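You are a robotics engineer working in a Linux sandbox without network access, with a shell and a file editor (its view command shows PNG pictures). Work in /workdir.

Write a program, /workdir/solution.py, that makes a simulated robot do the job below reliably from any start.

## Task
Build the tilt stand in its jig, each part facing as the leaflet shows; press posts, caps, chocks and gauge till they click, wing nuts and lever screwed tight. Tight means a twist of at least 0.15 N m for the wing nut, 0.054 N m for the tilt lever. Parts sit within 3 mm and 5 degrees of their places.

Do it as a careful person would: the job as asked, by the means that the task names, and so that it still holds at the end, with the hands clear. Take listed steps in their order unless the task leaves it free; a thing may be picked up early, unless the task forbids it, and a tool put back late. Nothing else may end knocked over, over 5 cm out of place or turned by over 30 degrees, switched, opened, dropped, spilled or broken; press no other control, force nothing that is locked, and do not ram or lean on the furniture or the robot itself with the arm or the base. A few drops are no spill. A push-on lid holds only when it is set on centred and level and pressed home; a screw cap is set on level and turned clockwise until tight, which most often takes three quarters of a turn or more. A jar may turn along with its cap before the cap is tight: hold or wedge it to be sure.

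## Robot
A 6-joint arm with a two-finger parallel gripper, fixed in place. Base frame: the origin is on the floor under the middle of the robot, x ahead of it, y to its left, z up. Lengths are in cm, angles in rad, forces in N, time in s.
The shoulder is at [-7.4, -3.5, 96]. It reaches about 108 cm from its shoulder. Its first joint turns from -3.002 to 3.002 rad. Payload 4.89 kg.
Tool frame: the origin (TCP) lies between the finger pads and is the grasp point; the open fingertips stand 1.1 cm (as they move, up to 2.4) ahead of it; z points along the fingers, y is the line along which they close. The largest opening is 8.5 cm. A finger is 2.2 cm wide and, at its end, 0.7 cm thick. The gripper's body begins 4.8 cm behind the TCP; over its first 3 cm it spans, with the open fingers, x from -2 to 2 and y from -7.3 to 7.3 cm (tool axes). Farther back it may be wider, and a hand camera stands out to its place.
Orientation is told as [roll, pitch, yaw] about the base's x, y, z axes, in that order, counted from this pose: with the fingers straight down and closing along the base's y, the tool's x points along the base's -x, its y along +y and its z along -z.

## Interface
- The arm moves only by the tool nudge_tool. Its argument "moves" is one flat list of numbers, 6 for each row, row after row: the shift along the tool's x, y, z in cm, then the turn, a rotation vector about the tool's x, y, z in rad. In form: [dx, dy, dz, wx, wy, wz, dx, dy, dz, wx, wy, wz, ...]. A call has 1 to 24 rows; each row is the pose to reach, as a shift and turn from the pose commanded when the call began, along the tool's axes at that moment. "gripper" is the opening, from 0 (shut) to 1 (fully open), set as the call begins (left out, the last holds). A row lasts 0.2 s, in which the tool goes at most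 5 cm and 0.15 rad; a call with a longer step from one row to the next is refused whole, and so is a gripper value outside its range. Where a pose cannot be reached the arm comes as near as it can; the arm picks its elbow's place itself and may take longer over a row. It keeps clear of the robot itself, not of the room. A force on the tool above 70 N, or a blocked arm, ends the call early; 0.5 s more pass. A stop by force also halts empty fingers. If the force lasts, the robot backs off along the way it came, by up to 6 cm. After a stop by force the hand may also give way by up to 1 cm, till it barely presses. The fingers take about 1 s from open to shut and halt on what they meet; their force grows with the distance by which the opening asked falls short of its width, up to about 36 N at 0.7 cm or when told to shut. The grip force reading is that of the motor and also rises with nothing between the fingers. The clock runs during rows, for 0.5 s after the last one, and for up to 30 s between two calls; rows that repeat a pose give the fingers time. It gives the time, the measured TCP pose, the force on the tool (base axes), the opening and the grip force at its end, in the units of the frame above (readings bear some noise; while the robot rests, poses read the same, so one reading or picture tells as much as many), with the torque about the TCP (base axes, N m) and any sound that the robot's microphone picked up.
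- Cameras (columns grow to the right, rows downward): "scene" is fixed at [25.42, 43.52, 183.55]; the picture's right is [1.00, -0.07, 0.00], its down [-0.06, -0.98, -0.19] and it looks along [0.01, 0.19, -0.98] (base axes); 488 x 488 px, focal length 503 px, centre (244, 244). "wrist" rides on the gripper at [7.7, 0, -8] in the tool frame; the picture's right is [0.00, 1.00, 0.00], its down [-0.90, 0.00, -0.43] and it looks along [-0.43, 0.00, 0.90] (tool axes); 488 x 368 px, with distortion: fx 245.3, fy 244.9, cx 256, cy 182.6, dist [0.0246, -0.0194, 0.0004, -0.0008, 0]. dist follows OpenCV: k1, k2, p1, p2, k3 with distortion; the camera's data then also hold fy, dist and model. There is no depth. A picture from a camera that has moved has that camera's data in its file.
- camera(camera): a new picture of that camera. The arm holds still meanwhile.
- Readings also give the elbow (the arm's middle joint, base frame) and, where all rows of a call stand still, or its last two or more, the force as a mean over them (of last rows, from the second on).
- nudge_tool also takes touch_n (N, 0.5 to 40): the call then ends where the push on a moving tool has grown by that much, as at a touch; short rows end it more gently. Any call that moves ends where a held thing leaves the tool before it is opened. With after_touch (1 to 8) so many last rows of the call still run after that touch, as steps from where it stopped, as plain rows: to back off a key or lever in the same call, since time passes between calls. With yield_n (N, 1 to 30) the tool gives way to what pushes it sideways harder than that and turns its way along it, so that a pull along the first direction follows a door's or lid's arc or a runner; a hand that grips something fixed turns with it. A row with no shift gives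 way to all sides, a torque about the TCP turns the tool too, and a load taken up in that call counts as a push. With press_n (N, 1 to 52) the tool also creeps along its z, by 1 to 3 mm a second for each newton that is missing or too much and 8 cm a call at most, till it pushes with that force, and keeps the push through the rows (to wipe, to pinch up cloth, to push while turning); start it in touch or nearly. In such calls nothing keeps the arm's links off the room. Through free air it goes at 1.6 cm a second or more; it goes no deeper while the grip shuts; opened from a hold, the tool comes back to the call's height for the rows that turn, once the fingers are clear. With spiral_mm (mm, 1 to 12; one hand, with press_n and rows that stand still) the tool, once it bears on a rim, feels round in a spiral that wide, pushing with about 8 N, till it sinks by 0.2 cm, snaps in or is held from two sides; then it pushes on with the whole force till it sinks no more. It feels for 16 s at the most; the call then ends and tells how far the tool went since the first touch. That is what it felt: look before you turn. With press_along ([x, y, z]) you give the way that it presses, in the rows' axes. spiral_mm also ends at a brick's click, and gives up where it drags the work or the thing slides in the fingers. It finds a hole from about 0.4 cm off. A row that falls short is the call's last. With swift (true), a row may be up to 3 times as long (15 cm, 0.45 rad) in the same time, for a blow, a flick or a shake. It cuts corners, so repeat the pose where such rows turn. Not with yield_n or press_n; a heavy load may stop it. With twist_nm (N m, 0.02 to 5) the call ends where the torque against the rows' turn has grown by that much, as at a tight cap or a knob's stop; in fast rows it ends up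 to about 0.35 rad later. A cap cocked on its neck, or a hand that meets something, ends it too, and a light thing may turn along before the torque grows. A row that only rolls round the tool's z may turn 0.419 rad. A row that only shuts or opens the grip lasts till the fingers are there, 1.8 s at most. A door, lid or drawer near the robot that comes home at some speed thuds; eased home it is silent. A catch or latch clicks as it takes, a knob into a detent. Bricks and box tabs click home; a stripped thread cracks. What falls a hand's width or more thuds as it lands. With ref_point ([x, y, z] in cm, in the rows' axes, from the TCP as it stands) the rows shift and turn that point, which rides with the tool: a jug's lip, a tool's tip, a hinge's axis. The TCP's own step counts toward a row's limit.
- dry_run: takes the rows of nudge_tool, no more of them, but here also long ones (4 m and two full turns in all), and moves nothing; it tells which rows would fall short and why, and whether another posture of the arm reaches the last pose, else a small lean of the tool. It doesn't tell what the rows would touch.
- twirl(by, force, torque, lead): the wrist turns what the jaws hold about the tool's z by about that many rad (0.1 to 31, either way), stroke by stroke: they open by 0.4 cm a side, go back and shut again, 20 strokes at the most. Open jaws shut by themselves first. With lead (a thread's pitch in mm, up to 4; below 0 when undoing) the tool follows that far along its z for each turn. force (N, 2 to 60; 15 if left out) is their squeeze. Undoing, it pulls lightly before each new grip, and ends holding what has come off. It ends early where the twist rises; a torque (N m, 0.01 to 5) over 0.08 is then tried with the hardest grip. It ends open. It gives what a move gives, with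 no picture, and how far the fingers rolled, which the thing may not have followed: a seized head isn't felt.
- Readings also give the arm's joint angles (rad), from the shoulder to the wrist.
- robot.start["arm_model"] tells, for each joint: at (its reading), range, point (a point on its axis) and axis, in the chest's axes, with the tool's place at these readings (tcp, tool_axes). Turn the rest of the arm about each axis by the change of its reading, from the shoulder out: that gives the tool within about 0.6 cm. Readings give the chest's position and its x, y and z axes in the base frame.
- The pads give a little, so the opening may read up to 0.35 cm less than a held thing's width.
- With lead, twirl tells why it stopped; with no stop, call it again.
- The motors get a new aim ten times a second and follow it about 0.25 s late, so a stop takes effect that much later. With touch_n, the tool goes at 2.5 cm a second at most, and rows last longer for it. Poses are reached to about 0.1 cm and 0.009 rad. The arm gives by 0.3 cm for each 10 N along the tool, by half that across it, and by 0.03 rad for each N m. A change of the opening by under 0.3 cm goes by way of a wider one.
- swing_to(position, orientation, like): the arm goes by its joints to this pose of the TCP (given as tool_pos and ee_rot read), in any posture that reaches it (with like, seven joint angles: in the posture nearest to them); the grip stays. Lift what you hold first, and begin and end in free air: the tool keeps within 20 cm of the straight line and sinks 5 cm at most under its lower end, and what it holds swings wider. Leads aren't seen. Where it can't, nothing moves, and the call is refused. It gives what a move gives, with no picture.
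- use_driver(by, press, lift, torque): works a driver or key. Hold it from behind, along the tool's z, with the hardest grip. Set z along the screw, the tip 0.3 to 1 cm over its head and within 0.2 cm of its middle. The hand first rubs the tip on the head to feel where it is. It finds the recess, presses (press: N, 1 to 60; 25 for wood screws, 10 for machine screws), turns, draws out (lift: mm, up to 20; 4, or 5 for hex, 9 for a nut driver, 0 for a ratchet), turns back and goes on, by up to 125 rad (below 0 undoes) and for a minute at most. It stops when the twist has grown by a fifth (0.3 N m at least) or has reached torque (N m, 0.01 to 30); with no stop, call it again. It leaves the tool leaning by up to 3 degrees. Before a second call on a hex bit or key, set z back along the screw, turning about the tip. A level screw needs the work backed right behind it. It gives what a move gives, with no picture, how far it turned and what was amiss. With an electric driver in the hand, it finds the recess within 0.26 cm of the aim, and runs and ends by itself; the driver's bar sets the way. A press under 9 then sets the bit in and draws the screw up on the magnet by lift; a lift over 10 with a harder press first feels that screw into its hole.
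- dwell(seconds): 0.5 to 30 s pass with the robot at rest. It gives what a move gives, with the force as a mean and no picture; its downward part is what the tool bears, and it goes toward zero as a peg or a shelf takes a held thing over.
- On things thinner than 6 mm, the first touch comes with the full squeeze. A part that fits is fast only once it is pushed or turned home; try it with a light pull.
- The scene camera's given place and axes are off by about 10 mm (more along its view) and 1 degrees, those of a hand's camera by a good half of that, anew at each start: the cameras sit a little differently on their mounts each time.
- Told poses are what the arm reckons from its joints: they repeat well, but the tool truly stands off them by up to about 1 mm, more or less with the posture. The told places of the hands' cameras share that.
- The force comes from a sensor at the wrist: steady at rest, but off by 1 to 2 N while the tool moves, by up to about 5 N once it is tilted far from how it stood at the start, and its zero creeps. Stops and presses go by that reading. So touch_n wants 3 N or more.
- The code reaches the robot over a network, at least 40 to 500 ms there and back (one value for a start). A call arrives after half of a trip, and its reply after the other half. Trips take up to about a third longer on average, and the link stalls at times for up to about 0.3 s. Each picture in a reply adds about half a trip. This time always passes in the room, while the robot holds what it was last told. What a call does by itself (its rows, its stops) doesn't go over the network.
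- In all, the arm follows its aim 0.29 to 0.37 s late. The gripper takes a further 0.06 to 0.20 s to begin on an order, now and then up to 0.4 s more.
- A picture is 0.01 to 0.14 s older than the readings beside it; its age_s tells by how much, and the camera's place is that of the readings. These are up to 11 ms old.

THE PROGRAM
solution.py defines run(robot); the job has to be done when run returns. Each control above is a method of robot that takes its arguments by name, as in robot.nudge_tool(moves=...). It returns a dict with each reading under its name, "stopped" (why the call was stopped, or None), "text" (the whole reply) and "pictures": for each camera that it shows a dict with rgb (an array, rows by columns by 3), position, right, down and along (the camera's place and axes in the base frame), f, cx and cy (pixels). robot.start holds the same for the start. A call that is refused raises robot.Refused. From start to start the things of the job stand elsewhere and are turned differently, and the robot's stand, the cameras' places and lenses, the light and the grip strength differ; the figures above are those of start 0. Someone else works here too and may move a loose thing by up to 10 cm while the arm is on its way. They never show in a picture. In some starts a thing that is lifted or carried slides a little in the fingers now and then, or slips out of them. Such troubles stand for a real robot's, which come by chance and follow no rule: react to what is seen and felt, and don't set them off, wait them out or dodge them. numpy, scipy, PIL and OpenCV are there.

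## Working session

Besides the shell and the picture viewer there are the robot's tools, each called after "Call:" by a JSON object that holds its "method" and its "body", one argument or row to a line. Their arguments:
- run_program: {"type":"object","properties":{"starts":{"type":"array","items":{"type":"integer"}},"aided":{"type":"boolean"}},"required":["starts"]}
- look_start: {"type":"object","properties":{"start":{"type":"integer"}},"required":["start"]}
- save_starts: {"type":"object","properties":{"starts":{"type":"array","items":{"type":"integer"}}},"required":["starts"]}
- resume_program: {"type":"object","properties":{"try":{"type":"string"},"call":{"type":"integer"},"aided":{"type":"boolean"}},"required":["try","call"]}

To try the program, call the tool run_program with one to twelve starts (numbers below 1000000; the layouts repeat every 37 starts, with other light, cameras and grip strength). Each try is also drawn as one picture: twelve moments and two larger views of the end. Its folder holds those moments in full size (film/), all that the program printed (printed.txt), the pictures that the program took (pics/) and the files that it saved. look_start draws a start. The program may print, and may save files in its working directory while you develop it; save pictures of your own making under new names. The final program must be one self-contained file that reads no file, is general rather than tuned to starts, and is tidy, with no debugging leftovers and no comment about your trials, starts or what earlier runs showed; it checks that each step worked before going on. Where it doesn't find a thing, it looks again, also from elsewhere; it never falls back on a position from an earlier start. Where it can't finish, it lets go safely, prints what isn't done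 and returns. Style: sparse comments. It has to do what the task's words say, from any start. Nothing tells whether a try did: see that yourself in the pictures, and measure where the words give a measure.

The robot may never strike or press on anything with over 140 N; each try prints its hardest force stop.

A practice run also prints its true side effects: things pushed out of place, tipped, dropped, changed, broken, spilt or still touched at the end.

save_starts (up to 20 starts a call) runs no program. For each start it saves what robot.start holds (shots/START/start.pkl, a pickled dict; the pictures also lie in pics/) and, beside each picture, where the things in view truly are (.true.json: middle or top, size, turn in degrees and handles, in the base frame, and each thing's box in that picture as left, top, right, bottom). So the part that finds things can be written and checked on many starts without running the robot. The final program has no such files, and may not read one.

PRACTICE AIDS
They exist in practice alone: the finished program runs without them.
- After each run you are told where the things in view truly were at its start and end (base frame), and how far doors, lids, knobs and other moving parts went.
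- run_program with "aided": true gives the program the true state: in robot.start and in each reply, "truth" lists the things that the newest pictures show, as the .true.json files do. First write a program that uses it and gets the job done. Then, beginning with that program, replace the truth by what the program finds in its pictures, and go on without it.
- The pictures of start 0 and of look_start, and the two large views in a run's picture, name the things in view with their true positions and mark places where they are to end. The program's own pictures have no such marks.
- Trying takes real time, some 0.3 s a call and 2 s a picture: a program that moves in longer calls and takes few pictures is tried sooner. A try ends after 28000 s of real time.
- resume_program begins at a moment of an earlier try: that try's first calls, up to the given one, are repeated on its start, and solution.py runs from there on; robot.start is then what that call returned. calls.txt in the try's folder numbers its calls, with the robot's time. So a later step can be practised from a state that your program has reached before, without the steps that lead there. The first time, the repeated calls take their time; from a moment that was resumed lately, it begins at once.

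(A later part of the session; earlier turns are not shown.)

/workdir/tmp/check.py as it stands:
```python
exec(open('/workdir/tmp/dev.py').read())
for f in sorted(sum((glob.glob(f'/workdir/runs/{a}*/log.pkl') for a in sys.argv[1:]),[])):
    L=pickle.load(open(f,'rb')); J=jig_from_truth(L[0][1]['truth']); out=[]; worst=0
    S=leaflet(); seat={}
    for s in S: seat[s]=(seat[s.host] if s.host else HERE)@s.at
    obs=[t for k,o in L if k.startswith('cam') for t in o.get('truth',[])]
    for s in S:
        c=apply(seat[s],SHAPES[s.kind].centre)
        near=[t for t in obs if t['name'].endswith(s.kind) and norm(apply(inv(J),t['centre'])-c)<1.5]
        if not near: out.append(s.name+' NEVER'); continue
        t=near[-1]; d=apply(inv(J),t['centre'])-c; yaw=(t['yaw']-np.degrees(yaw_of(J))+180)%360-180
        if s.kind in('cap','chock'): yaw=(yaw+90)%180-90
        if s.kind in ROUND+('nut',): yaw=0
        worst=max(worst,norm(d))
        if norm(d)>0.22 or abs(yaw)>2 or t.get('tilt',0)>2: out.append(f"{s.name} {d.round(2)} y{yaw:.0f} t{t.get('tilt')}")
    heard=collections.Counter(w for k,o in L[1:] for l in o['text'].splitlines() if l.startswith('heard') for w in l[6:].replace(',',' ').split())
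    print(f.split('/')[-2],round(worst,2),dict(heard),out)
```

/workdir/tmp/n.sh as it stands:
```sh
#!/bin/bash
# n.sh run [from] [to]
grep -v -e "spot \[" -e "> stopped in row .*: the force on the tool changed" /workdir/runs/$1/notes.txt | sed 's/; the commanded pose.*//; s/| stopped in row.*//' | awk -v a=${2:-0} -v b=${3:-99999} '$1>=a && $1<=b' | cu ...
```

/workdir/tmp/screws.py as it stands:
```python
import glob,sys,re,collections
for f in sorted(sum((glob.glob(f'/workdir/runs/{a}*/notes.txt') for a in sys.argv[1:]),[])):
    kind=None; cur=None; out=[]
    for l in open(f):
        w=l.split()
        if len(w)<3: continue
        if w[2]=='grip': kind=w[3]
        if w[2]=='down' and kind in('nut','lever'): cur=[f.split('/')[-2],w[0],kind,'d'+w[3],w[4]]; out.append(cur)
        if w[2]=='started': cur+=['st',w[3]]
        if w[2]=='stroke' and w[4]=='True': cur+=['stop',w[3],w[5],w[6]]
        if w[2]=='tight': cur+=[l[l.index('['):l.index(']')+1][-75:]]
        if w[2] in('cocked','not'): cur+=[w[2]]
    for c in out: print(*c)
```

Call:
{"method": "run_program", "body": {
  "starts": [1,3,5,6,7,11,12,17,18,21,22,24],
  "aided": true
}}

```text
start 1: the program ran to its end; ended at 1079 s after 576 calls; force stops 0; side effects: none; picture: runs/019_start1/film.png
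truly, at the start (base frame, cm): bearing upright middle [64.8, 40.5, 78.9], turned 26.0 degrees; thick washer middle [52.8, 41.2, 76.8], turned -45.0 degrees; bearing upright middle [50.0, 54.8, 78.1], turned -94.0 degrees; thick washer middle [57.2, 45.6, 76.8], turned -45.0 degrees; tilt platform middle [99.5, 21.3, 78.0], turned -45.0 degrees; wing nut middle [60.5, 48.2, 76.7], turned 171.0 degrees; rest post middle [83.1, 12.4, 78.5], turned -45.0 degrees; wing nut middle [53.8, 60.6, 74.9], turned -92.0 degrees; rest post middle [86.6, 8.8, 78.5], turned -45.0 degrees; bearing cap middle [42.3, 47.7, 74.7], turned -82.0 degrees; wheel chock middle [70.9, 43.6, 76.6], turned 140.0 degrees; bearing cap middle [72.0, 56.3, 76.5], turned 142.0 degrees; wheel chock middle [88.5, 36.5, 76.6], turned 9.0 degrees; angle gauge middle [68.8, 48.2, 77.3], turned 7.0 degrees; tilt lever middle [87.7, 14.1, 79.2], turned 91.0 degrees
truly, at the end (base frame, cm): bearing upright middle [73.1, 37.4, 79.8], turned -45.0 degrees; thick washer middle [88.0, 27.5, 77.6], turned 129.0 degrees; bearing upright middle [85.4, 24.9, 79.8], turned -45.0 degrees; thick washer middle [75.6, 40.0, 77.6], turned -95.0 degrees; tilt platform middle [77.5, 28.4, 82.5], turned -45.0 degrees; wing nut middle [75.6, 40.0, 78.7], turned 145.0 degrees; wing nut middle [88.0, 27.5, 78.7], turned -44.0 degrees; bearing cap middle [84.3, 23.8, 83.0], turned -45.0 degrees; wheel chock middle [72.9, 32.5, 83.5], turned 135.0 degrees; bearing cap middle [71.9, 36.3, 83.0], turned 135.0 degrees; wheel chock middle [80.4, 24.9, 83.5], turned 135.0 degrees; angle gauge middle [73.0, 25.0, 84.1], turned -46.0 degrees; tilt lever middle [85.6, 22.5, 85.8], turned 102.0 degrees; stand base middle [78.1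, 30.1, 77.3], turned -45.0 degrees; blue project board middle [79.9, 31.8, 75.8], turned -45.0 degrees; tilt stand leaflet middle [98.6, 53.0, 87.3], turned -46.0 degrees
546 t1025 not tight [0.01 0.01 0.01 -0.01 0.01 0.01 0.01] [0.03 0.02 0.01]
The tilt stand is built.
cpu 45 real 1702

start 3: the program ran to its end; ended at 819 s after 492 calls; force stops 0; side effects: none; picture: runs/019_start3/film.png
truly, at the start (base frame, cm): bearing upright middle [56.6, 30.5, 78.9], turned -45.0 degrees; thick washer middle [45.8, 34.2, 76.8], turned -45.0 degrees; bearing upright middle [47.8, 29.6, 78.9], turned 156.0 degrees; thick washer middle [50.1, 38.5, 76.8], turned -45.0 degrees; tilt platform middle [92.4, 14.2, 78.0], turned -45.0 degrees; wing nut middle [69.2, 40.3, 76.7], turned -30.0 degrees; rest post middle [76.0, 5.3, 78.5], turned -45.0 degrees; wing nut middle [35.9, 35.5, 74.9], turned -169.0 degrees; rest post middle [79.5, 1.8, 78.5], turned -45.0 degrees; bearing cap middle [61.7, 42.2, 76.5], turned -64.0 degrees; wheel chock middle [84.4, 29.8, 76.6], turned 139.0 degrees; bearing cap middle [59.8, 15.3, 76.5], turned -67.0 degrees; wheel chock middle [36.5, 42.4, 74.8], turned -102.0 degrees; angle gauge middle [56.9, 56.8, 77.3], turned 27.0 degrees; tilt lever middle [81.5, 7.9, 79.2], turned 130.0 degrees
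truly, at the end (base frame, cm): bearing upright middle [66.0, 30.3, 79.8], turned -45.0 degrees; thick washer middle [81.1, 20.5, 77.6], turned 37.0 degrees; bearing upright middle [78.5, 17.9, 79.8], turned -45.0 degrees; thick washer middle [68.5, 32.9, 77.6], turned -99.0 degrees; tilt platform middle [92.4, 14.2, 78.0], turned -45.0 degrees; wing nut middle [68.6, 32.9, 78.7], turned -32.0 degrees; rest post middle [76.0, 5.3, 78.5], turned -45.0 degrees; wing nut middle [81.0, 20.4, 79.2], turned 24.0 degrees; rest post middle [79.5, 1.8, 78.5], turned -45.0 degrees; bearing cap middle [61.7, 42.2, 76.5], turned -64.0 degrees; wheel chock middle [84.4, 29.8, 76.6], turned 139.0 degrees; bearing cap middle [59.8, 15.3, 76.5], turned -67.0 degrees; angle gauge middle [56.9, 56.8, 77.3], turned 27.0 degrees; tilt lever middle [81.5, 7.9, 79.2], turned 130.0 degrees; stand base middle [71.1, 23.0, 77.3], turned -45.0 degrees; blue project board middle [72.8, 24.7, 75.8], turned -45.0 degrees
107 t179 no room 0.029
107 t179 PUT BACK left washer
139 t230 no room 0.01
139 t230 PUT BACK left washer
179 t290 LOST washer 0.44 [-8.93 4.636 5.494]
181 t294 LOST washer 0 [-13.044 -1.644 11.504]
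337 t578 cocked [-0.092 -0.106 -0]
340 t586 LOST nut 0 [9.066 5.34 7.474]
347 t595 HUNT nut 0 1
371 t635 HUNT nut 12 6
419 t708 HUNT nut 24 12
Stopped: no nut is found. Not done: right wing nut, left post, right post, platform, left cap, right cap, left chock, right chock, gauge, lever
cpu 77 real 1270

start 5: the program ran to its end; ended at 1055 s after 566 calls; force stops 0; side effects: none; picture: runs/019_start5/film.png
truly, at the start (base frame, cm): bearing upright middle [45.4, 57.8, 77.1], turned -14.0 degrees; thick washer middle [45.8, 41.2, 76.8], turned -45.0 degrees; bearing upright middle [52.6, 31.6, 78.9], turned -115.0 degrees; thick washer middle [50.1, 45.6, 76.8], turned -45.0 degrees; tilt platform middle [92.4, 21.3, 78.0], turned -45.0 degrees; wing nut middle [56.0, 64.1, 74.9], turned 53.0 degrees; rest post middle [76.0, 12.4, 78.5], turned -45.0 degrees; wing nut middle [76.3, 40.7, 76.7], turned -171.0 degrees; rest post middle [79.5, 8.8, 78.5], turned -45.0 degrees; bearing cap middle [43.0, 45.1, 76.5], turned -170.0 degrees; wheel chock middle [64.7, 61.0, 76.6], turned -164.0 degrees; bearing cap middle [67.3, 64.5, 74.7], turned -152.0 degrees; wheel chock middle [52.8, 40.7, 76.6], turned -86.0 degrees; angle gauge middle [69.7, 55.6, 77.3], turned -40.0 degrees; tilt lever middle [82.3, 14.7, 79.2], turned -135.0 degrees; stand base middle [71.1, 30.1, 77.3], turned -45.0 degrees
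truly, at the end (base frame, cm): bearing upright middle [78.4, 24.9, 79.8], turned -45.0 degrees; thick washer middle [81.0, 27.5, 77.6], turned 5.0 degrees; bearing upright middle [66.0, 37.4, 79.8], turned -45.0 degrees; thick washer middle [68.5, 40.0, 77.6], turned -55.0 degrees; tilt platform middle [70.5, 28.3, 82.5], turned -45.0 degrees; wing nut middle [80.9, 27.5, 78.7], turned -46.0 degrees; wing nut middle [68.6, 40.0, 78.7], turned 143.0 degrees; bearing cap middle [77.3, 23.8, 83.0], turned 134.0 degrees; wheel chock middle [73.4, 24.9, 83.5], turned 135.0 degrees; bearing cap middle [64.8, 36.3, 83.0], turned 135.0 degrees; wheel chock middle [65.9, 32.4, 83.5], turned 134.0 degrees; angle gauge middle [65.9, 25.0, 84.1], turned -45.0 degrees; tilt lever middle [78.6, 22.4, 85.8], turned -64.0 degrees; stand base middle [71.0, 30.1, 77.3], turned -45.0 degrees; blue project board middle [72.8, 31.8, 75.8], turned -45.0 degrees; tilt stand leaflet middle [91.8, 52.6, 87.3], turned -44.0 degrees
478 t886 LOST gauge 0 [-14.485 11.318 15.043]
The tilt stand is built.
cpu 50 real 1522

start 6: the program ran to its end; ended at 1088 s after 563 calls; force stops 0; side effects: none; picture: runs/019_start6/film.png
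truly, at the start (base frame, cm): bearing upright middle [68.0, 47.9, 78.9], turned 132.0 degrees; thick washer middle [45.8, 41.2, 76.8], turned -45.0 degrees; bearing upright middle [56.9, 42.4, 78.9], turned -25.0 degrees; thick washer middle [50.1, 45.6, 76.8], turned -45.0 degrees; tilt platform middle [92.4, 21.3, 78.0], turned -45.0 degrees; wing nut middle [44.9, 54.2, 74.7], turned -157.0 degrees; rest post middle [76.0, 12.4, 78.5], turned -45.0 degrees; wing nut middle [42.6, 36.6, 74.9], turned -92.0 degrees; rest post middle [79.5, 8.8, 78.5], turned -45.0 degrees; bearing cap middle [52.0, 64.1, 74.7], turned 119.0 degrees; wheel chock middle [51.1, 57.2, 76.6], turned -76.0 degrees; bearing cap middle [39.5, 44.0, 76.5], turned -38.0 degrees; wheel chock middle [85.6, 38.0, 76.6], turned 127.0 degrees; angle gauge middle [36.8, 51.8, 75.5], turned 83.0 degrees; tilt lever middle [71.6, 6.9, 77.4], turned 111.0 degrees
truly, at the end (base frame, cm): bearing upright middle [78.4, 24.9, 79.8], turned -45.0 degrees; thick washer middle [81.0, 27.5, 77.6], turned -21.0 degrees; bearing upright middle [66.0, 37.4, 79.8], turned -45.0 degrees; thick washer middle [68.5, 40.0, 77.6], turned 5.0 degrees; tilt platform middle [70.5, 28.4, 82.5], turned -45.0 degrees; wing nut middle [81.0, 27.5, 78.7], turned 138.0 degrees; wing nut middle [68.6, 39.9, 78.7], turned -32.0 degrees; bearing cap middle [64.8, 36.3, 83.0], turned -46.0 degrees; wheel chock middle [73.3, 24.9, 83.5], turned 135.0 degrees; bearing cap middle [77.3, 23.8, 83.0], turned 135.0 degrees; wheel chock middle [65.9, 32.4, 83.5], turned 135.0 degrees; angle gauge middle [65.9, 25.0, 84.1], turned -45.0 degrees; tilt lever middle [78.6, 22.5, 85.8], turned -175.0 degrees; stand base middle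 [71.1, 30.0, 77.3], turned -45.0 degrees; blue project board middle [72.8, 31.8, 75.8], turned -45.0 degrees; tilt stand leaflet middle [91.0, 55.4, 87.3], turned -41.0 degrees
342 t688 LOST platform 0 [18.599 14.007 14.784]
The tilt stand is built.
cpu 73 real 1538

start 7: the program ran to its end; ended at 988 s after 577 calls; force stops 0; side effects: none; picture: runs/019_start7/film.png
truly, at the start (base frame, cm): bearing upright middle [44.8, 50.1, 78.9], turned -106.0 degrees; thick washer middle [42.2, 37.7, 76.8], turned -45.0 degrees; bearing upright middle [48.6, 32.5, 78.9], turned 64.0 degrees; thick washer middle [46.6, 42.1, 76.8], turned -45.0 degrees; tilt platform middle [88.9, 17.7, 78.0], turned -45.0 degrees; wing nut middle [53.5, 37.3, 76.7], turned 146.0 degrees; rest post middle [72.5, 8.8, 78.5], turned -45.0 degrees; wing nut middle [74.3, 34.6, 76.7], turned 91.0 degrees; rest post middle [76.0, 5.3, 78.5], turned -45.0 degrees; bearing cap middle [39.1, 31.3, 74.7], turned 38.0 degrees; wheel chock middle [46.5, 58.3, 74.8], turned 21.0 degrees; bearing cap middle [35.6, 50.4, 74.7], turned 149.0 degrees; wheel chock middle [80.4, 32.7, 76.6], turned -7.0 degrees; angle gauge middle [55.1, 59.6, 77.3], turned 82.0 degrees; tilt lever middle [58.8, 15.1, 77.4], turned -2.0 degrees; stand base middle [67.5, 26.5, 77.3], turned -45.0 degrees
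truly, at the end (base frame, cm): bearing upright middle [74.9, 21.4, 79.8], turned -46.0 degrees; thick washer middle [77.5, 24.0, 77.6], turned -7.0 degrees; bearing upright middle [62.5, 33.9, 79.8], turned -45.0 degrees; thick washer middle [65.0, 36.4, 77.6], turned -167.0 degrees; tilt platform middle [66.9, 24.8, 82.5], turned -45.0 degrees; wing nut middle [77.4, 23.9, 78.7], turned 132.0 degrees; wing nut middle [65.0, 36.4, 78.7], turned -35.0 degrees; bearing cap middle [73.7, 20.3, 83.0], turned -46.0 degrees; wheel chock middle [69.8, 21.4, 83.5], turned 135.0 degrees; bearing cap middle [61.3, 32.8, 83.0], turned -45.0 degrees; wheel chock middle [62.4, 28.9, 83.5], turned -45.0 degrees; angle gauge middle [62.4, 21.5, 84.1], turned -45.0 degrees; tilt lever middle [75.0, 18.9, 85.8], turned 103.0 degrees; stand base middle [67.5, 26.5, 77.3], turned -45.0 degrees; blue project board middle [69.3, 28.3, 75.8], turned -45.0 degrees; tilt stand leaflet middle [85.1, 51.7, 87.3], turned -45.0 degrees
The tilt stand is built.
cpu 54 real 1465

start 11: the program ran to its end; ended at 917 s after 515 calls; force stops 0; side effects: none; picture: runs/019_start11/film.png
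truly, at the start (base frame, cm): bearing upright middle [33.2, 50.7, 77.1], turned -84.0 degrees; thick washer middle [8.2, 56.5, 76.8], turned 0.0 degrees; bearing upright middle [11.7, 80.3, 78.9], turned -156.0 degrees; thick washer middle [8.2, 62.7, 76.8], turned 0.0 degrees; tilt platform middle [55.3, 75.4, 78.0], turned 0.0 degrees; wing nut middle [20.9, 53.8, 76.7], turned -78.0 degrees; rest post middle [50.0, 57.5, 78.5], turned 0.0 degrees; wing nut middle [3.3, 82.6, 76.7], turned -75.0 degrees; rest post middle [55.0, 57.5, 78.5], turned 0.0 degrees; bearing cap middle [10.8, 50.6, 74.7], turned 88.0 degrees; wheel chock middle [-2.9, 75.3, 74.8], turned -92.0 degrees; bearing cap middle [2.0, 55.4, 76.5], turned -139.0 degrees; wheel chock middle [27.5, 56.5, 76.6], turned 97.0 degrees; angle gauge middle [22.1, 79.3, 77.3], turned -165.0 degrees; tilt lever middle [58.9, 63.2, 79.2], turned 164.0 degrees; stand base middle [34.0, 66.5, 77.3], turned 0.0 degrees
truly, at the end (base frame, cm): bearing upright middle [25.2, 68.1, 79.8], turned 0.0 degrees; thick washer middle [42.9, 71.6, 77.6], turned -70.0 degrees; bearing upright middle [42.8, 68.0, 79.8], turned 0.0 degrees; thick washer middle [25.3, 71.7, 77.6], turned -6.0 degrees; tilt platform middle [34.8, 64.9, 82.5], turned 0.0 degrees; wing nut middle [25.2, 71.7, 78.7], turned -169.0 degrees; wing nut middle [42.8, 71.7, 78.7], turned 159.0 degrees; bearing cap middle [25.2, 66.5, 83.0], turned -180.0 degrees; wheel chock middle [39.3, 64.4, 83.5], turned 0.0 degrees; bearing cap middle [42.8, 66.4, 83.0], turned 179.0 degrees; wheel chock middle [28.7, 64.5, 83.5], turned -1.0 degrees; angle gauge middle [34.0, 59.3, 84.1], turned 0.0 degrees; tilt lever middle [44.7, 66.4, 85.8], turned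 44.0 degrees; stand base middle [34.0, 66.5, 77.3], turned 0.0 degrees; blue project board middle [34.0, 69.0, 75.8], turned 0.0 degrees; tilt stand leaflet middle [27.3, 98.2, 87.3], turned -1.0 degrees
The tilt stand is built.
cpu 42 real 1413

start 12: the program ran to its end; ended at 1026 s after 555 calls; force stops 0; side effects: none; picture: runs/019_start12/film.png
truly, at the start (base frame, cm): bearing upright middle [56.1, 54.4, 78.9], turned -49.0 degrees; thick washer middle [42.2, 44.8, 76.8], turned -45.0 degrees; bearing upright middle [37.8, 55.1, 78.4], turned -141.0 degrees; thick washer middle [46.6, 49.1, 76.8], turned -45.0 degrees; tilt platform middle [88.9, 24.8, 78.0], turned -45.0 degrees; wing nut middle [55.1, 62.7, 76.7], turned 111.0 degrees; rest post middle [72.5, 15.9, 78.5], turned -45.0 degrees; wing nut middle [73.0, 52.0, 76.7], turned -64.0 degrees; rest post middle [76.0, 12.4, 78.5], turned -45.0 degrees; bearing cap middle [54.9, 68.6, 76.5], turned 127.0 degrees; wheel chock middle [65.0, 67.0, 74.8], turned -128.0 degrees; bearing cap middle [81.7, 40.8, 76.5], turned 151.0 degrees; wheel chock middle [35.4, 48.4, 76.6], turned -149.0 degrees; angle gauge middle [46.3, 59.6, 77.3], turned -171.0 degrees; tilt lever middle [85.6, 9.3, 79.2], turned 0.0 degrees; stand base middle [67.5, 33.6, 77.3], turned -45.0 degrees
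truly, at the end (base frame, cm): bearing upright middle [62.4, 41.0, 79.8], turned -45.0 degrees; thick washer middle [77.4, 31.1, 77.6], turned -13.0 degrees; bearing upright middle [74.9, 28.5, 79.8], turned -45.0 degrees; thick washer middle [65.0, 43.5, 77.6], turned -42.0 degrees; tilt platform middle [66.9, 31.9, 82.5], turned -45.0 degrees; wing nut middle [77.4, 31.1, 78.7], turned -40.0 degrees; wing nut middle [65.0, 43.6, 78.7], turned 151.0 degrees; bearing cap middle [73.8, 27.4, 83.0], turned -45.0 degrees; wheel chock middle [69.8, 28.5, 83.5], turned 135.0 degrees; bearing cap middle [61.3, 39.9, 83.0], turned 135.0 degrees; wheel chock middle [62.4, 36.0, 83.5], turned 135.0 degrees; angle gauge middle [62.4, 28.6, 84.1], turned -45.0 degrees; tilt lever middle [75.1, 26.1, 85.8], turned 28.0 degrees; stand base middle [67.5, 33.7, 77.3], turned -45.0 degrees; blue project board middle [69.3, 35.4, 75.8], turned -45.0 degrees; tilt stand leaflet middle [91.4, 55.1, 87.3], turned -47.0 degrees
The tilt stand is built.
cpu 45 real 1616

start 17: the program ran to its end; ended at 856 s after 512 calls; force stops 0; side effects: none; picture: runs/019_start17/film.png
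truly, at the start (base frame, cm): bearing upright middle [54.4, 59.2, 78.9], turned -23.0 degrees; thick washer middle [42.2, 44.8, 76.8], turned -45.0 degrees; bearing upright middle [45.5, 65.1, 77.1], turned 105.0 degrees; thick washer middle [46.6, 49.1, 76.8], turned -45.0 degrees; tilt platform middle [89.7, 22.8, 78.0], turned -38.0 degrees; wing nut middle [53.1, 33.0, 76.7], turned -125.0 degrees; rest post middle [72.5, 15.9, 78.5], turned -45.0 degrees; wing nut middle [60.7, 23.3, 76.7], turned -9.0 degrees; rest post middle [76.0, 12.4, 78.5], turned -45.0 degrees; bearing cap middle [38.0, 57.5, 74.7], turned 66.0 degrees; wheel chock middle [54.4, 67.9, 76.6], turned -79.0 degrees; bearing cap middle [71.2, 49.3, 76.5], turned 150.0 degrees; wheel chock middle [55.4, 45.5, 76.6], turned 4.0 degrees; angle gauge middle [46.9, 35.7, 77.3], turned -58.0 degrees; tilt lever middle [75.2, 21.8, 79.2], turned 2.0 degrees; stand base middle [67.5, 33.6, 77.3], turned -45.0 degrees
truly, at the end (base frame, cm): bearing upright middle [62.4, 40.9, 79.8], turned -45.0 degrees; thick washer middle [77.4, 31.0, 77.6], turned -73.0 degrees; bearing upright middle [74.9, 28.5, 79.8], turned -45.0 degrees; thick washer middle [64.9, 43.5, 77.6], turned -98.0 degrees; tilt platform middle [66.9, 31.9, 82.5], turned -45.0 degrees; wing nut middle [65.0, 43.5, 78.7], turned -26.0 degrees; wing nut middle [77.4, 31.0, 78.7], turned -37.0 degrees; bearing cap middle [73.7, 27.3, 83.0], turned 134.0 degrees; wheel chock middle [69.8, 28.4, 83.5], turned -45.0 degrees; bearing cap middle [61.3, 39.8, 83.0], turned -45.0 degrees; wheel chock middle [62.3, 36.0, 83.5], turned 135.0 degrees; angle gauge middle [62.4, 28.5, 84.1], turned -45.0 degrees; tilt lever middle [75.0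, 26.0, 85.8], turned 57.0 degrees; stand base middle [67.5, 33.6, 77.3], turned -45.0 degrees; blue project board middle [69.3, 35.4, 75.8], turned -45.0 degrees; tilt stand leaflet middle [90.6, 55.1, 87.3], turned -47.0 degrees
The tilt stand is built.
cpu 46 real 1375

start 18: the program ran to its end; ended at 1006 s after 600 calls; force stops 0; side effects: none; picture: runs/019_start18/film.png
truly, at the start (base frame, cm): bearing upright middle [0.9, 71.1, 78.9], turned 74.0 degrees; thick washer middle [8.2, 61.5, 76.8], turned 0.0 degrees; bearing upright middle [45.8, 58.1, 78.9], turned -91.0 degrees; thick washer middle [8.2, 67.7, 76.8], turned 0.0 degrees; tilt platform middle [55.3, 80.4, 78.0], turned 0.0 degrees; wing nut middle [-5.7, 63.2, 74.9], turned 106.0 degrees; rest post middle [50.0, 62.5, 78.5], turned 0.0 degrees; wing nut middle [0.6, 82.3, 76.7], turned 35.0 degrees; rest post middle [55.0, 62.5, 78.5], turned 0.0 degrees; bearing cap middle [14.5, 86.7, 76.5], turned 167.0 degrees; wheel chock middle [47.0, 69.6, 76.6], turned -7.0 degrees; bearing cap middle [22.2, 86.2, 76.5], turned -4.0 degrees; wheel chock middle [14.8, 72.7, 76.6], turned 79.0 degrees; angle gauge middle [30.5, 87.5, 77.3], turned 160.0 degrees; tilt lever middle [71.5, 64.4, 75.0], turned -98.0 degrees
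truly, at the end (base frame, cm): bearing upright middle [25.2, 73.1, 79.8], turned 0.0 degrees; thick washer middle [42.8, 76.7, 77.6], turned -39.0 degrees; bearing upright middle [42.8, 73.1, 79.8], turned 0.0 degrees; thick washer middle [25.2, 76.7, 77.6], turned -35.0 degrees; tilt platform middle [34.7, 69.9, 82.5], turned 0.0 degrees; wing nut middle [42.8, 76.6, 78.7], turned -176.0 degrees; wing nut middle [25.2, 76.7, 78.7], turned 15.0 degrees; bearing cap middle [42.8, 71.5, 83.0], turned 180.0 degrees; wheel chock middle [39.2, 69.4, 83.5], turned 179.0 degrees; bearing cap middle [25.2, 71.5, 83.0], turned -180.0 degrees; wheel chock middle [28.6, 69.5, 83.5], turned 0.0 degrees; angle gauge middle [33.9, 64.3, 84.1], turned 0.0 degrees; tilt lever middle [44.6, 71.4, 85.8], turned -178.0 degrees; stand base middle [34.0, 71.5, 77.3], turned 0.0 degrees; blue project board middle [34.0, 74.0, 75.8], turned 0.0 degrees; tilt stand leaflet middle [36.3, 104.1, 87.3], turned 3.0 degrees
323 t563 LOST platform 0 [10.16 9.097 14.273]
The tilt stand is built.
cpu 47 real 1576

start 21: the program ran to its end; ended at 978 s after 585 calls; force stops 0; side effects: none; picture: runs/019_start21/film.png
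truly, at the start (base frame, cm): bearing upright middle [42.3, 52.0, 77.1], turned 15.0 degrees; thick washer middle [52.8, 41.2, 76.8], turned -45.0 degrees; bearing upright middle [64.5, 21.0, 77.1], turned -133.0 degrees; thick washer middle [57.2, 45.6, 76.8], turned -45.0 degrees; tilt platform middle [99.5, 21.3, 78.0], turned -45.0 degrees; wing nut middle [52.8, 34.6, 74.9], turned 152.0 degrees; rest post middle [83.1, 12.4, 78.5], turned -45.0 degrees; wing nut middle [69.9, 41.6, 76.7], turned -74.0 degrees; rest post middle [86.6, 8.8, 78.5], turned -45.0 degrees; bearing cap middle [51.9, 59.1, 74.7], turned -53.0 degrees; wheel chock middle [63.4, 59.4, 76.6], turned -137.0 degrees; bearing cap middle [83.3, 49.1, 76.5], turned 53.0 degrees; wheel chock middle [62.0, 44.3, 76.6], turned -173.0 degrees; angle gauge middle [87.7, 43.4, 77.3], turned 17.0 degrees; tilt lever middle [98.2, 0.6, 77.4], turned 84.0 degrees; stand base middle [78.1, 30.1, 77.3], turned -45.0 degrees
truly, at the end (base frame, cm): bearing upright middle [85.5, 24.9, 79.8], turned -45.0 degrees; thick washer middle [88.1, 27.5, 77.6], turned -173.0 degrees; bearing upright middle [73.1, 37.4, 79.8], turned -45.0 degrees; thick washer middle [75.6, 39.9, 77.6], turned 96.0 degrees; tilt platform middle [77.7, 28.3, 82.5], turned -45.0 degrees; wing nut middle [88.1, 27.5, 78.7], turned 133.0 degrees; wing nut middle [75.7, 39.9, 78.7], turned 143.0 degrees; bearing cap middle [84.4, 23.8, 83.0], turned -46.0 degrees; wheel chock middle [80.5, 24.8, 83.5], turned 135.0 degrees; bearing cap middle [72.0, 36.3, 83.0], turned -45.0 degrees; wheel chock middle [73.1, 32.4, 83.5], turned -45.0 degrees; angle gauge middle [73.1, 24.9, 84.1], turned -46.0 degrees; tilt lever middle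 [85.8, 22.4, 85.8], turned 69.0 degrees; stand base middle [78.2, 30.0, 77.3], turned -45.0 degrees; blue project board middle [79.9, 31.8, 75.8], turned -45.0 degrees; tilt stand leaflet middle [97.9, 58.0, 87.3], turned -55.0 degrees
The tilt stand is built.
cpu 53 real 1493

start 22: the program ran to its end; ended at 1085 s after 558 calls; force stops 0; side effects: none; picture: runs/019_start22/film.png
truly, at the start (base frame, cm): bearing upright middle [35.7, 41.8, 78.9], turned 18.0 degrees; thick washer middle [42.2, 37.7, 76.8], turned -45.0 degrees; bearing upright middle [49.6, 37.5, 78.9], turned -45.0 degrees; thick washer middle [46.6, 42.1, 76.8], turned -45.0 degrees; tilt platform middle [88.9, 17.7, 78.0], turned -45.0 degrees; wing nut middle [69.4, 46.3, 76.7], turned 127.0 degrees; rest post middle [72.5, 8.8, 78.5], turned -45.0 degrees; wing nut middle [51.5, 26.0, 76.7], turned -128.0 degrees; rest post middle [76.0, 5.3, 78.5], turned -45.0 degrees; bearing cap middle [64.0, 13.1, 76.5], turned -162.0 degrees; wheel chock middle [69.2, 39.7, 76.6], turned 134.0 degrees; bearing cap middle [54.4, 58.8, 76.5], turned -77.0 degrees; wheel chock middle [46.7, 51.3, 76.6], turned 78.0 degrees; angle gauge middle [60.7, 56.3, 77.3], turned -4.0 degrees; tilt lever middle [83.4, 6.3, 79.2], turned -114.0 degrees
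truly, at the end (base frame, cm): bearing upright middle [75.0, 21.4, 79.8], turned -45.0 degrees; thick washer middle [77.5, 24.0, 77.6], turned 73.0 degrees; bearing upright middle [62.5, 33.9, 79.8], turned -45.0 degrees; thick washer middle [65.0, 36.5, 77.6], turned 23.0 degrees; tilt platform middle [67.0, 24.9, 82.5], turned -45.0 degrees; wing nut middle [65.0, 36.4, 78.7], turned -36.0 degrees; wing nut middle [77.5, 24.0, 78.7], turned 134.0 degrees; bearing cap middle [61.4, 32.8, 83.0], turned 134.0 degrees; wheel chock middle [62.4, 28.9, 83.5], turned 135.0 degrees; bearing cap middle [73.8, 20.3, 83.0], turned -45.0 degrees; wheel chock middle [69.9, 21.4, 83.5], turned -45.0 degrees; angle gauge middle [62.5, 21.5, 84.1], turned -46.0 degrees; tilt lever middle [75.1, 19.0, 85.8], turned -67.0 degrees; stand base middle [67.6, 26.5, 77.3], turned -45.0 degrees; blue project board middle [69.3, 28.3, 75.8], turned -45.0 degrees; tilt stand leaflet middle [94.3, 45.5, 87.3], turned -40.0 degrees
133 t243 no room 0.011
133 t243 PUT BACK right washer
The tilt stand is built.
cpu 46 real 1607

start 24: the program ran to its end; ended at 870 s after 509 calls; force stops 0; side effects: none; picture: runs/019_start24/film.png
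truly, at the start (base frame, cm): bearing upright middle [24.2, 45.7, 78.9], turned -19.0 degrees; thick washer middle [13.2, 46.5, 76.8], turned 0.0 degrees; bearing upright middle [9.9, 73.1, 78.9], turned -120.0 degrees; thick washer middle [13.2, 52.7, 76.8], turned 0.0 degrees; tilt platform middle [60.3, 65.4, 78.0], turned 0.0 degrees; wing nut middle [30.0, 41.3, 74.9], turned -91.0 degrees; rest post middle [55.0, 47.5, 78.5], turned 0.0 degrees; wing nut middle [2.9, 47.1, 74.9], turned 85.0 degrees; rest post middle [60.0, 47.5, 78.5], turned 0.0 degrees; bearing cap middle [38.2, 70.4, 76.5], turned -116.0 degrees; wheel chock middle [5.7, 51.9, 76.6], turned -94.0 degrees; bearing cap middle [22.8, 58.6, 76.5], turned -140.0 degrees; wheel chock middle [8.9, 45.2, 76.6], turned -94.0 degrees; angle gauge middle [-0.6, 58.3, 75.5], turned 67.0 degrees; tilt lever middle [61.5, 43.8, 79.2], turned 95.0 degrees
truly, at the end (base frame, cm): bearing upright middle [30.2, 58.1, 79.8], turned 0.0 degrees; thick washer middle [47.8, 61.8, 77.6], turned 22.0 degrees; bearing upright middle [47.8, 58.2, 79.8], turned 0.0 degrees; thick washer middle [30.2, 61.7, 77.6], turned -7.0 degrees; tilt platform middle [39.9, 54.9, 82.5], turned 0.0 degrees; wing nut middle [30.2, 61.7, 78.7], turned -172.0 degrees; wing nut middle [47.8, 61.7, 78.7], turned 169.0 degrees; bearing cap middle [30.2, 56.5, 83.0], turned -180.0 degrees; wheel chock middle [44.4, 54.5, 83.5], turned -180.0 degrees; bearing cap middle [47.8, 56.6, 83.0], turned -180.0 degrees; wheel chock middle [33.8, 54.6, 83.5], turned 180.0 degrees; angle gauge middle [39.1, 49.4, 84.1], turned 0.0 degrees; tilt lever middle [49.8, 56.5, 85.8], turned 123.0 degrees; stand base middle [39.0, 56.5, 77.3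], turned 0.0 degrees; blue project board middle [39.0, 59.0, 75.8], turned 0.0 degrees; tilt stand leaflet middle [51.8, 88.2, 87.3], turned -2.0 degrees
The tilt stand is built.
cpu 43 real 1358
```

```bash
cd /workdir; python3 tmp/check.py 019; python3 tmp/screws.py 019 | cut -c1-200; grep -h "tight" runs/019_start1/notes.txt; W=170 tmp/n.sh 019_start3 90 350
```

```text
019_start1 0.15 {'snap': 7} []
019_start11 0.15 {'snap': 7} []
019_start12 0.15 {'snap': 7} []
019_start17 0.11 {'snap': 7} []
019_start18 0.15 {'snap': 7} []
019_start21 0.23 {'snap': 7} ['left wing nut [ 0.22  0.03 -0.02] y0 t0']
019_start22 0.15 {'snap': 7} []
019_start24 0.16 {'snap': 7} []
019_start3 0.48 {} ['right wing nut [0.01 0.01 0.48] y0 t0', 'left post NEVER', 'right post NEVER', 'platform NEVER', 'left cap NEVER', 'right cap NEVER', 'left chock NEVER', 'right chock NEVER', 'gauge NEVER', 'lever NEVER']
019_start5 0.17 {'snap': 7} []
019_start6 0.17 {'snap': 7} []
019_start7 0.15 {'snap': 7} []
019_start1 164 nut d0 0.932
019_start1 171 nut d1 0.805
019_start1 178 nut d2 0.615 st 0.525 stop 5 -2.694 -0.105 [0.15 0.19 0.2 0.29 0.33 0.38 0.42]
019_start1 230 nut d0 0.598 st 0.478 stop 5 -2.723 -0.142 [0.113 0.153 0.203 0.233 0.303 0.333 0.463]
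019_start1 529 lever d0 0.522 st 0.351 stop 2 -0.599 -0.071 not stop 4 -1.479 -0.15 78 0.088 0.328 0.337 0.278 0.268 0.087 0.207 0.147 0.207 0.337 0.387 0.367]
019_start11 166 nut d0 0.534 st 0.444 stop 5 -2.807 -0.126 [0.128 0.108 0.148 0.248 0.268 0.298 0.358 0.408]
019_start11 217 nut d0 0.658 st 0.458 stop 5 -2.402 -0.122 [0.097 0.147 0.177 0.227 0.297 0.327 0.377 0.457]
019_start11 485 lever d0 0.479 st 0.358 stop 3 -1.683 -0.109 [0.068 0.068 0.078 0.088 0.078 0.088 0.257]
019_start12 189 nut d0 0.675 st 0.574 stop 5 -2.771 -0.005 [0.105 0.125 0.195 0.225 0.275 0.365 0.395 0.425]
019_start12 240 nut d0 0.592 st 0.481 stop 5 -2.678 -0.139 [0.127 0.207 0.227 0.267 0.287 0.387 0.427]
019_start12 526 lever d0 0.457 st 0.327 stop 3 -1.584 -0.103 [0.087 0.097 0.097 0.107 0.097 0.277]
019_start17 162 nut d0 0.646 st 0.526 stop 5 -2.666 -0.084 [0.198 0.218 0.228 0.328 0.358 0.368 0.418]
019_start17 215 nut d0 0.609 st 0.489 stop 5 -2.705 -0.121 [0.198 0.188 0.228 0.298 0.358 0.388 0.448]
019_start17 483 lever d0 0.523 st 0.372 stop 3 -1.616 -0.109 [0.07 0.08 0.1 0.09 0.1 0.19]
019_start18 168 nut d0 0.578 st 0.448 stop 5 -2.813 -0.072 [0.095 0.125 0.155 0.205 0.245 0.325 0.335 0.395 0.405]
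019_start18 224 nut d0 0.607 st 0.517 stop 5 -2.741 -0.083 [0.157 0.167 0.227 0.257 0.327 0.367 0.397 0.407]
019_start18 571 lever d0 0.55 st 0.391 stop 3 -1.628 -0.02 [0.072 0.102 0.113 0.112 0.102 0.282]
019_start21 181 nut d0 0.65 st 0.56 stop 5 -2.731 -0.07 [0.125 0.175 0.195 0.265 0.285 0.355 0.385 0.455]
019_start21 253 nut d0 0.569 st 0.469 stop 5 -2.674 -0.111 [0.152 0.202 0.262 0.292 0.332 0.372 0.442]
019_start21 557 lever d0 0.509 st 0.389 stop 3 -1.537 -0.131 [0.062 0.093 0.083 0.093 0.353]
019_start22 214 nut d0 0.673 st 0.563 stop 5 -2.725 -0.096 [0.153 0.173 0.193 0.253 0.293 0.323 0.383 0.443]
019_start22 272 nut d0 0.634 st 0.503 stop 5 -2.767 -0.106 [0.09 0.12 0.18 0.23 0.25 0.32 0.37 0.43]
019_start22 529 lever d0 0.478 st 0.348 stop 3 -1.662 -0.061 [0.063 0.072 0.092 0.123 0.102 0.302]
019_start24 166 nut d0 0.599 st 0.479 stop 5 -2.644 -0.121 [0.177 0.217 0.267 0.317 0.467]
019_start24 216 nut d0 0.618 st 0.508 stop 5 -2.668 -0.102 [0.197 0.207 0.247 0.307 0.347 0.397 0.457]
019_start24 480 lever d0 0.489 st 0.369 stop 3 -1.56 -0.071 [0.073 0.082 0.083 0.102 0.102 0.213]
019_start3 268 nut d0 0.641 st 0.512 stop 5 -2.63 -0.139 [0.155 0.205 0.255 0.315 0.375 0.425]
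019_start3 321 nut d0 0.835
019_start3 328 nut d1 1.122
019_start3 335 nut d2 0.991 cocked
019_start5 159 nut d0 0.624 st 0.524 stop 5 -2.689 -0.116 [0.14 0.17 0.22 0.26 0.3 0.37 0.4 0.47]
019_start5 239 nut d0 0.553 st 0.463 stop 5 -2.671 -0.187 [0.145 0.205 0.215 0.265 0.305 0.365 0.425]
019_start5 536 lever d0 0.485 st 0.395 stop 3 -1.555 -0.065 [0.05 0.08 0.09 0.11 0.09 0.09 0.26]
019_start6 158 nut d0 0.621 st 0.481 stop 5 -2.675 -0.119 [0.16 0.19 0.24 0.28 0.34 0.39 0.45]
019_start6 240 nut d0 0.608 st 0.498 stop 5 -2.722 -0.182 [0.147 0.167 0.227 0.307 0.307 0.347 0.427]
019_start6 534 lever d0 0.476 st 0.386 stop 3 -1.552 -0.034 [0.08 0.07 0.1 0.1 0.09 0.2]
019_start7 173 nut d0 0.602 st 0.502 stop 5 -2.778 -0.048 [0.092 0.122 0.162 0.222 0.272 0.302 0.362 0.442]
019_start7 227 nut d0 0.567 st 0.467 stop 5 -2.675 -0.083 [0.147 0.197 0.237 0.277 0.337 0.387 0.437]
019_start7 548 lever d0 0.426 st 0.306 stop 3 -1.665 -0.054 [0.065 0.075 0.105 0.095 0.085 0.265]
204 t403 tight [0.15 0.19 0.2 0.29 0.33 0.38 0.42] [0.02 -0 0.01 0.02 0.03 0.04]
256 t537 tight [0.113 0.153 0.203 0.233 0.303 0.333 0.463] [0.01 0.05 0.02 0.02 0.03 0.03]
546 t1025 not tight [0.01 0.01 0.01 -0.01 0.01 0.01 0.01] [0.03 0.02 0.01]
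566 t1063 tight [0.057 0.078 0.068 0.078 0.088 0.328 0.337 0.278 0.268 0.087 0.207 0.147 0.207 0.337 0.387 0.367] [0.03 0.02 0.01 0.03]
94 t157 inspect washer 72 0.82 inf [-25.797 -3.798 1.04] 0.033
94 t157 plan True 1.8 3 3 value -2.036 slant 0.033 0 G [0 0 1.999] to [-8.85 5.2 2.22] 0
96 t162 last look [-0.006 0.024 0.007 0 0.001 0] 39 52
104 t174 grip washer 1.8 1.64 0.007 0.502 [-2.022 -0.948 5.31]
107 t179 feel 15 0.52 [0.047 -0.035 -0.002 0.011 0.021 -0]
107 t179 host [0.02 -0.008 0.008 -0 0 -0.003] 105 116
107 t179 no room 0.029
107 t179 PUT BACK left washer
109 t182 feel 29 0.74 [0.054 -0.026 -0.001 -0.001 -0.004 0]
111 t186 set down -0.178 [-0.354 1.202 -0]
119 t198 gone washer [-30.021 2.055 1.065] 18.112 73.563
125 t206 inspect washer 71 0.78 inf [-25.778 -9.977 0.952] 0
125 t206 plan True 1.8 3 3 value -2.051 slant 0 0 G [0 0 1.999] to [-8.85 5.2 2.22] 0
127 t209 last look [-0.034 -0.04 0.012 -0.001 0 -0.001] 39 52
136 t223 grip washer 1.8 1.64 0.033 0.489 [-0.629 -0.827 6.81]
139 t230 feel 22 0.65 [-0.015 0.009 0.007 -0.01 0.006 0]
139 t230 host [0.075 -0.025 0.053 0 0 -0.002] 111 119
139 t230 no room 0.01
139 t230 PUT BACK left washer
141 t234 feel 32 0.79 [0.032 0.003 -0.019 -0.002 0.001 -0]
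143 t238 set down -0.196 [-0.071 0.778 0.2]
157 t258 inspect washer 44 0.63 inf [-18.076 -9.982 0.325] 0.298
157 t258 plan True 1.8 3 3 value -3.697 slant 0.167 0.131 G [0.689 -0 2.317] to [-8.85 5.2 2.22] 0
159 t261 last look [0.049 -0.001 -0.014 0 0.001 0.001] 31 49
170 t276 grip washer 1.8 1.68 -0.044 0.221 [-0.877 -0.396 7.38]
173 t281 feel 11 0.5 [0.049 0.052 -0.035 0.001 -0.017 -0]
173 t281 host [0.021 -0.02 0.015 0 0 -0.001] 126 141
178 t289 down 0 1.107 0.73 [5.162 -1.342 0.2] [-0.001 0.038]
179 t290 LOST washer 0.44 [-8.93 4.636 5.494]
180 t292    > stopped in row 6: the held thing left the tool
181 t294 LOST washer 0 [-13.044 -1.644 11.504]
194 t312 inspect washer 70 0.8 inf [-30.034 2.107 0.149] 0
194 t312 plan True 1.8 3 3 value -3.615 slant 0 0 G [0 0 2.519] to [-8.85 5.2 2.22] 0
196 t316 last look [-0.005 0.004 0.005 -0 -0 0] 42 50
207 t332 grip washer 1.8 1.68 0.008 0.18 [-0.198 -0.523 6.75]
210 t337 feel 29 0.76 [0.012 0.031 -0.003 0.004 0.002 -0]
210 t337 host [-0.001 0.01 -0.009 0 -0.001 0.002] 163 236
215 t344 down 0 -0.08 0.73 [-0.283 0.566 -0.7] [-0 0.021]
218 t347 SITS left washer [0.003 0.038 0.03 -0 -0 0.001] 35 52
224 t357 inspect washer 69 0.82 inf [-13.9 0.508 0.149] 0
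224 t357 plan True 1.8 3 3 value -3.615 slant 0 0 G [0 0 2.519] to [8.85 5.2 2.22] 0
226 t359 last look [0.011 0.004 0.003 0 0 -0] 44 51
240 t378 grip washer 1.8 1.64 0.04 0.178 [-0.629 -0.545 6.59]
243 t385 feel 28 0.76 [0.008 -0.03 -0.013 -0.003 -0.006 0]
243 t385 host [-0.034 0.075 -0.025 -0 0 -0] 100 108
248 t392 down 0 -0.043 0.73 [-0.637 0.495 0.3] [-0.031 0.03]
251 t395 SITS right washer [-0.069 -0.116 0.045 0 0.001 -0] 37 50
257 t404 inspect nut 106 0.74 inf [-13.607 10.918 0.948] 0
257 t404 plan True 0.4 1.6 1.6 value -0.108 slant 0 0 G [-0 0 3.729] to [-8.85 5.2 1.97] 0
259 t410 last look [0.026 0.016 0.003 -0.001 -0 -0.001] 67 82
263 t417 grip nut 0.4 0.4 0.004 -0.022 [-0.226 0.962 0.1]
266 t421 feel 21 0.59 [0.007 0.013 0.016 -0.002 -0.006 -0.009]
266 t421 host [-0.009 -0.004 -0.002 -0.001 0 0.001] 205 221
268 t425 down 0 0.641 0.98 [-0.424 0.848 0.2] [0.022 0.011]
269 t430 started 0.512 [-0.495 0.071 4.6] [-0.141 -0.014 0.03]
272 t442 stroke 0 False 2.952 0.271 0.4 [-0.99 0.707 -0.6] [-0.057 -0.099 0.03]
275 t454 stroke 1 False 2.945 0.181 0.4 [-0.142 0.566 -0.3] [-0.05 0.035 0.03]
278 t466 stroke 2 False 2.948 0.091 0.4 [-1.273 0.99 -0.9] [-0.092 -0.134 0.01]
281 t477 stroke 3 False 2.951 0.031 0.4 [-0.707 1.131 -0] [-0.163 -0.078 0.04]
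284 t489 stroke 4 False 2.949 -0.119 0.4 [-0.495 0.919 -0.1] [-0.099 -0 0.01]
287 t497    > stopped in row 3: the torque grew by the amount asked
287 t497 stroke 5 True -2.63 -0.139 0.4 [-0.919 -0.071 0.5] [-0.148 -0.149 -0.19]
293 t506 tight [0.155 0.205 0.255 0.315 0.375 0.425] [-0.01 -0 -0.01 0.02 0.01 0.02]
296 t510 SITS left wing nut [0.091 0.046 0.054 -0.001 0.001 0.066] 61 79
303 t520 inspect nut 93 0.69 inf [-33.686 -15.992 -0.852] 0
303 t520 plan True 0.4 1.6 1.6 value -0.108 slant 0 0 G [-0 0 3.729] to [8.85 5.2 1.97] 0
305 t523 last look [0.022 -0.017 0.004 -0 0 -0.009] 69 84
312 t533 grip nut 0.4 0.4 -0.001 -0.04 [-0.177 0.983 -0.59]
316 t543 feel 28 0.66 [0.089 0.007 -0.017 -0.001 -0.021 -0.007]
316 t543 host [0.018 0.032 0.05 0 -0 -0.003] 259 282
321 t550 down 0 0.835 0.98 [-0.637 1.626 -2.4] [-0.033 0.031]
323 t551 feel 19 0.59 [0.068 0.014 0.006 -0.004 -0.036 -0.003]
323 t551 host [-0.015 -0.004 -0.001 0.001 -0.001 0.003] 174 286
328 t558 down 1 1.122 0.98 [-1.769 3.464 -1.8] [0.045 0.028]
330 t559 feel 17 0.59 [-0.03 0.029 0.018 0.001 -0.005 0]
330 t559 host [-0.05 0.003 0.014 0 -0 -0.004] 204 291
335 t566 down 2 0.991 0.98 [-2.051 3.747 -1.6] [0.01 0.075]
336 t573    > the tool went since the first touch: [0.1, 0.06, 0.0] 
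336 t573 spiral 0.652 [-1.577 2.34 7.72] [0.088 0.223]
337 t578    > stopped in row 20: the held thing left the tool
337 t578 cocked [-0.092 -0.106 -0]
340 t586 LOST nut 0 [9.066 5.34 7.474]
347 t595 HUNT nut 0 1
```

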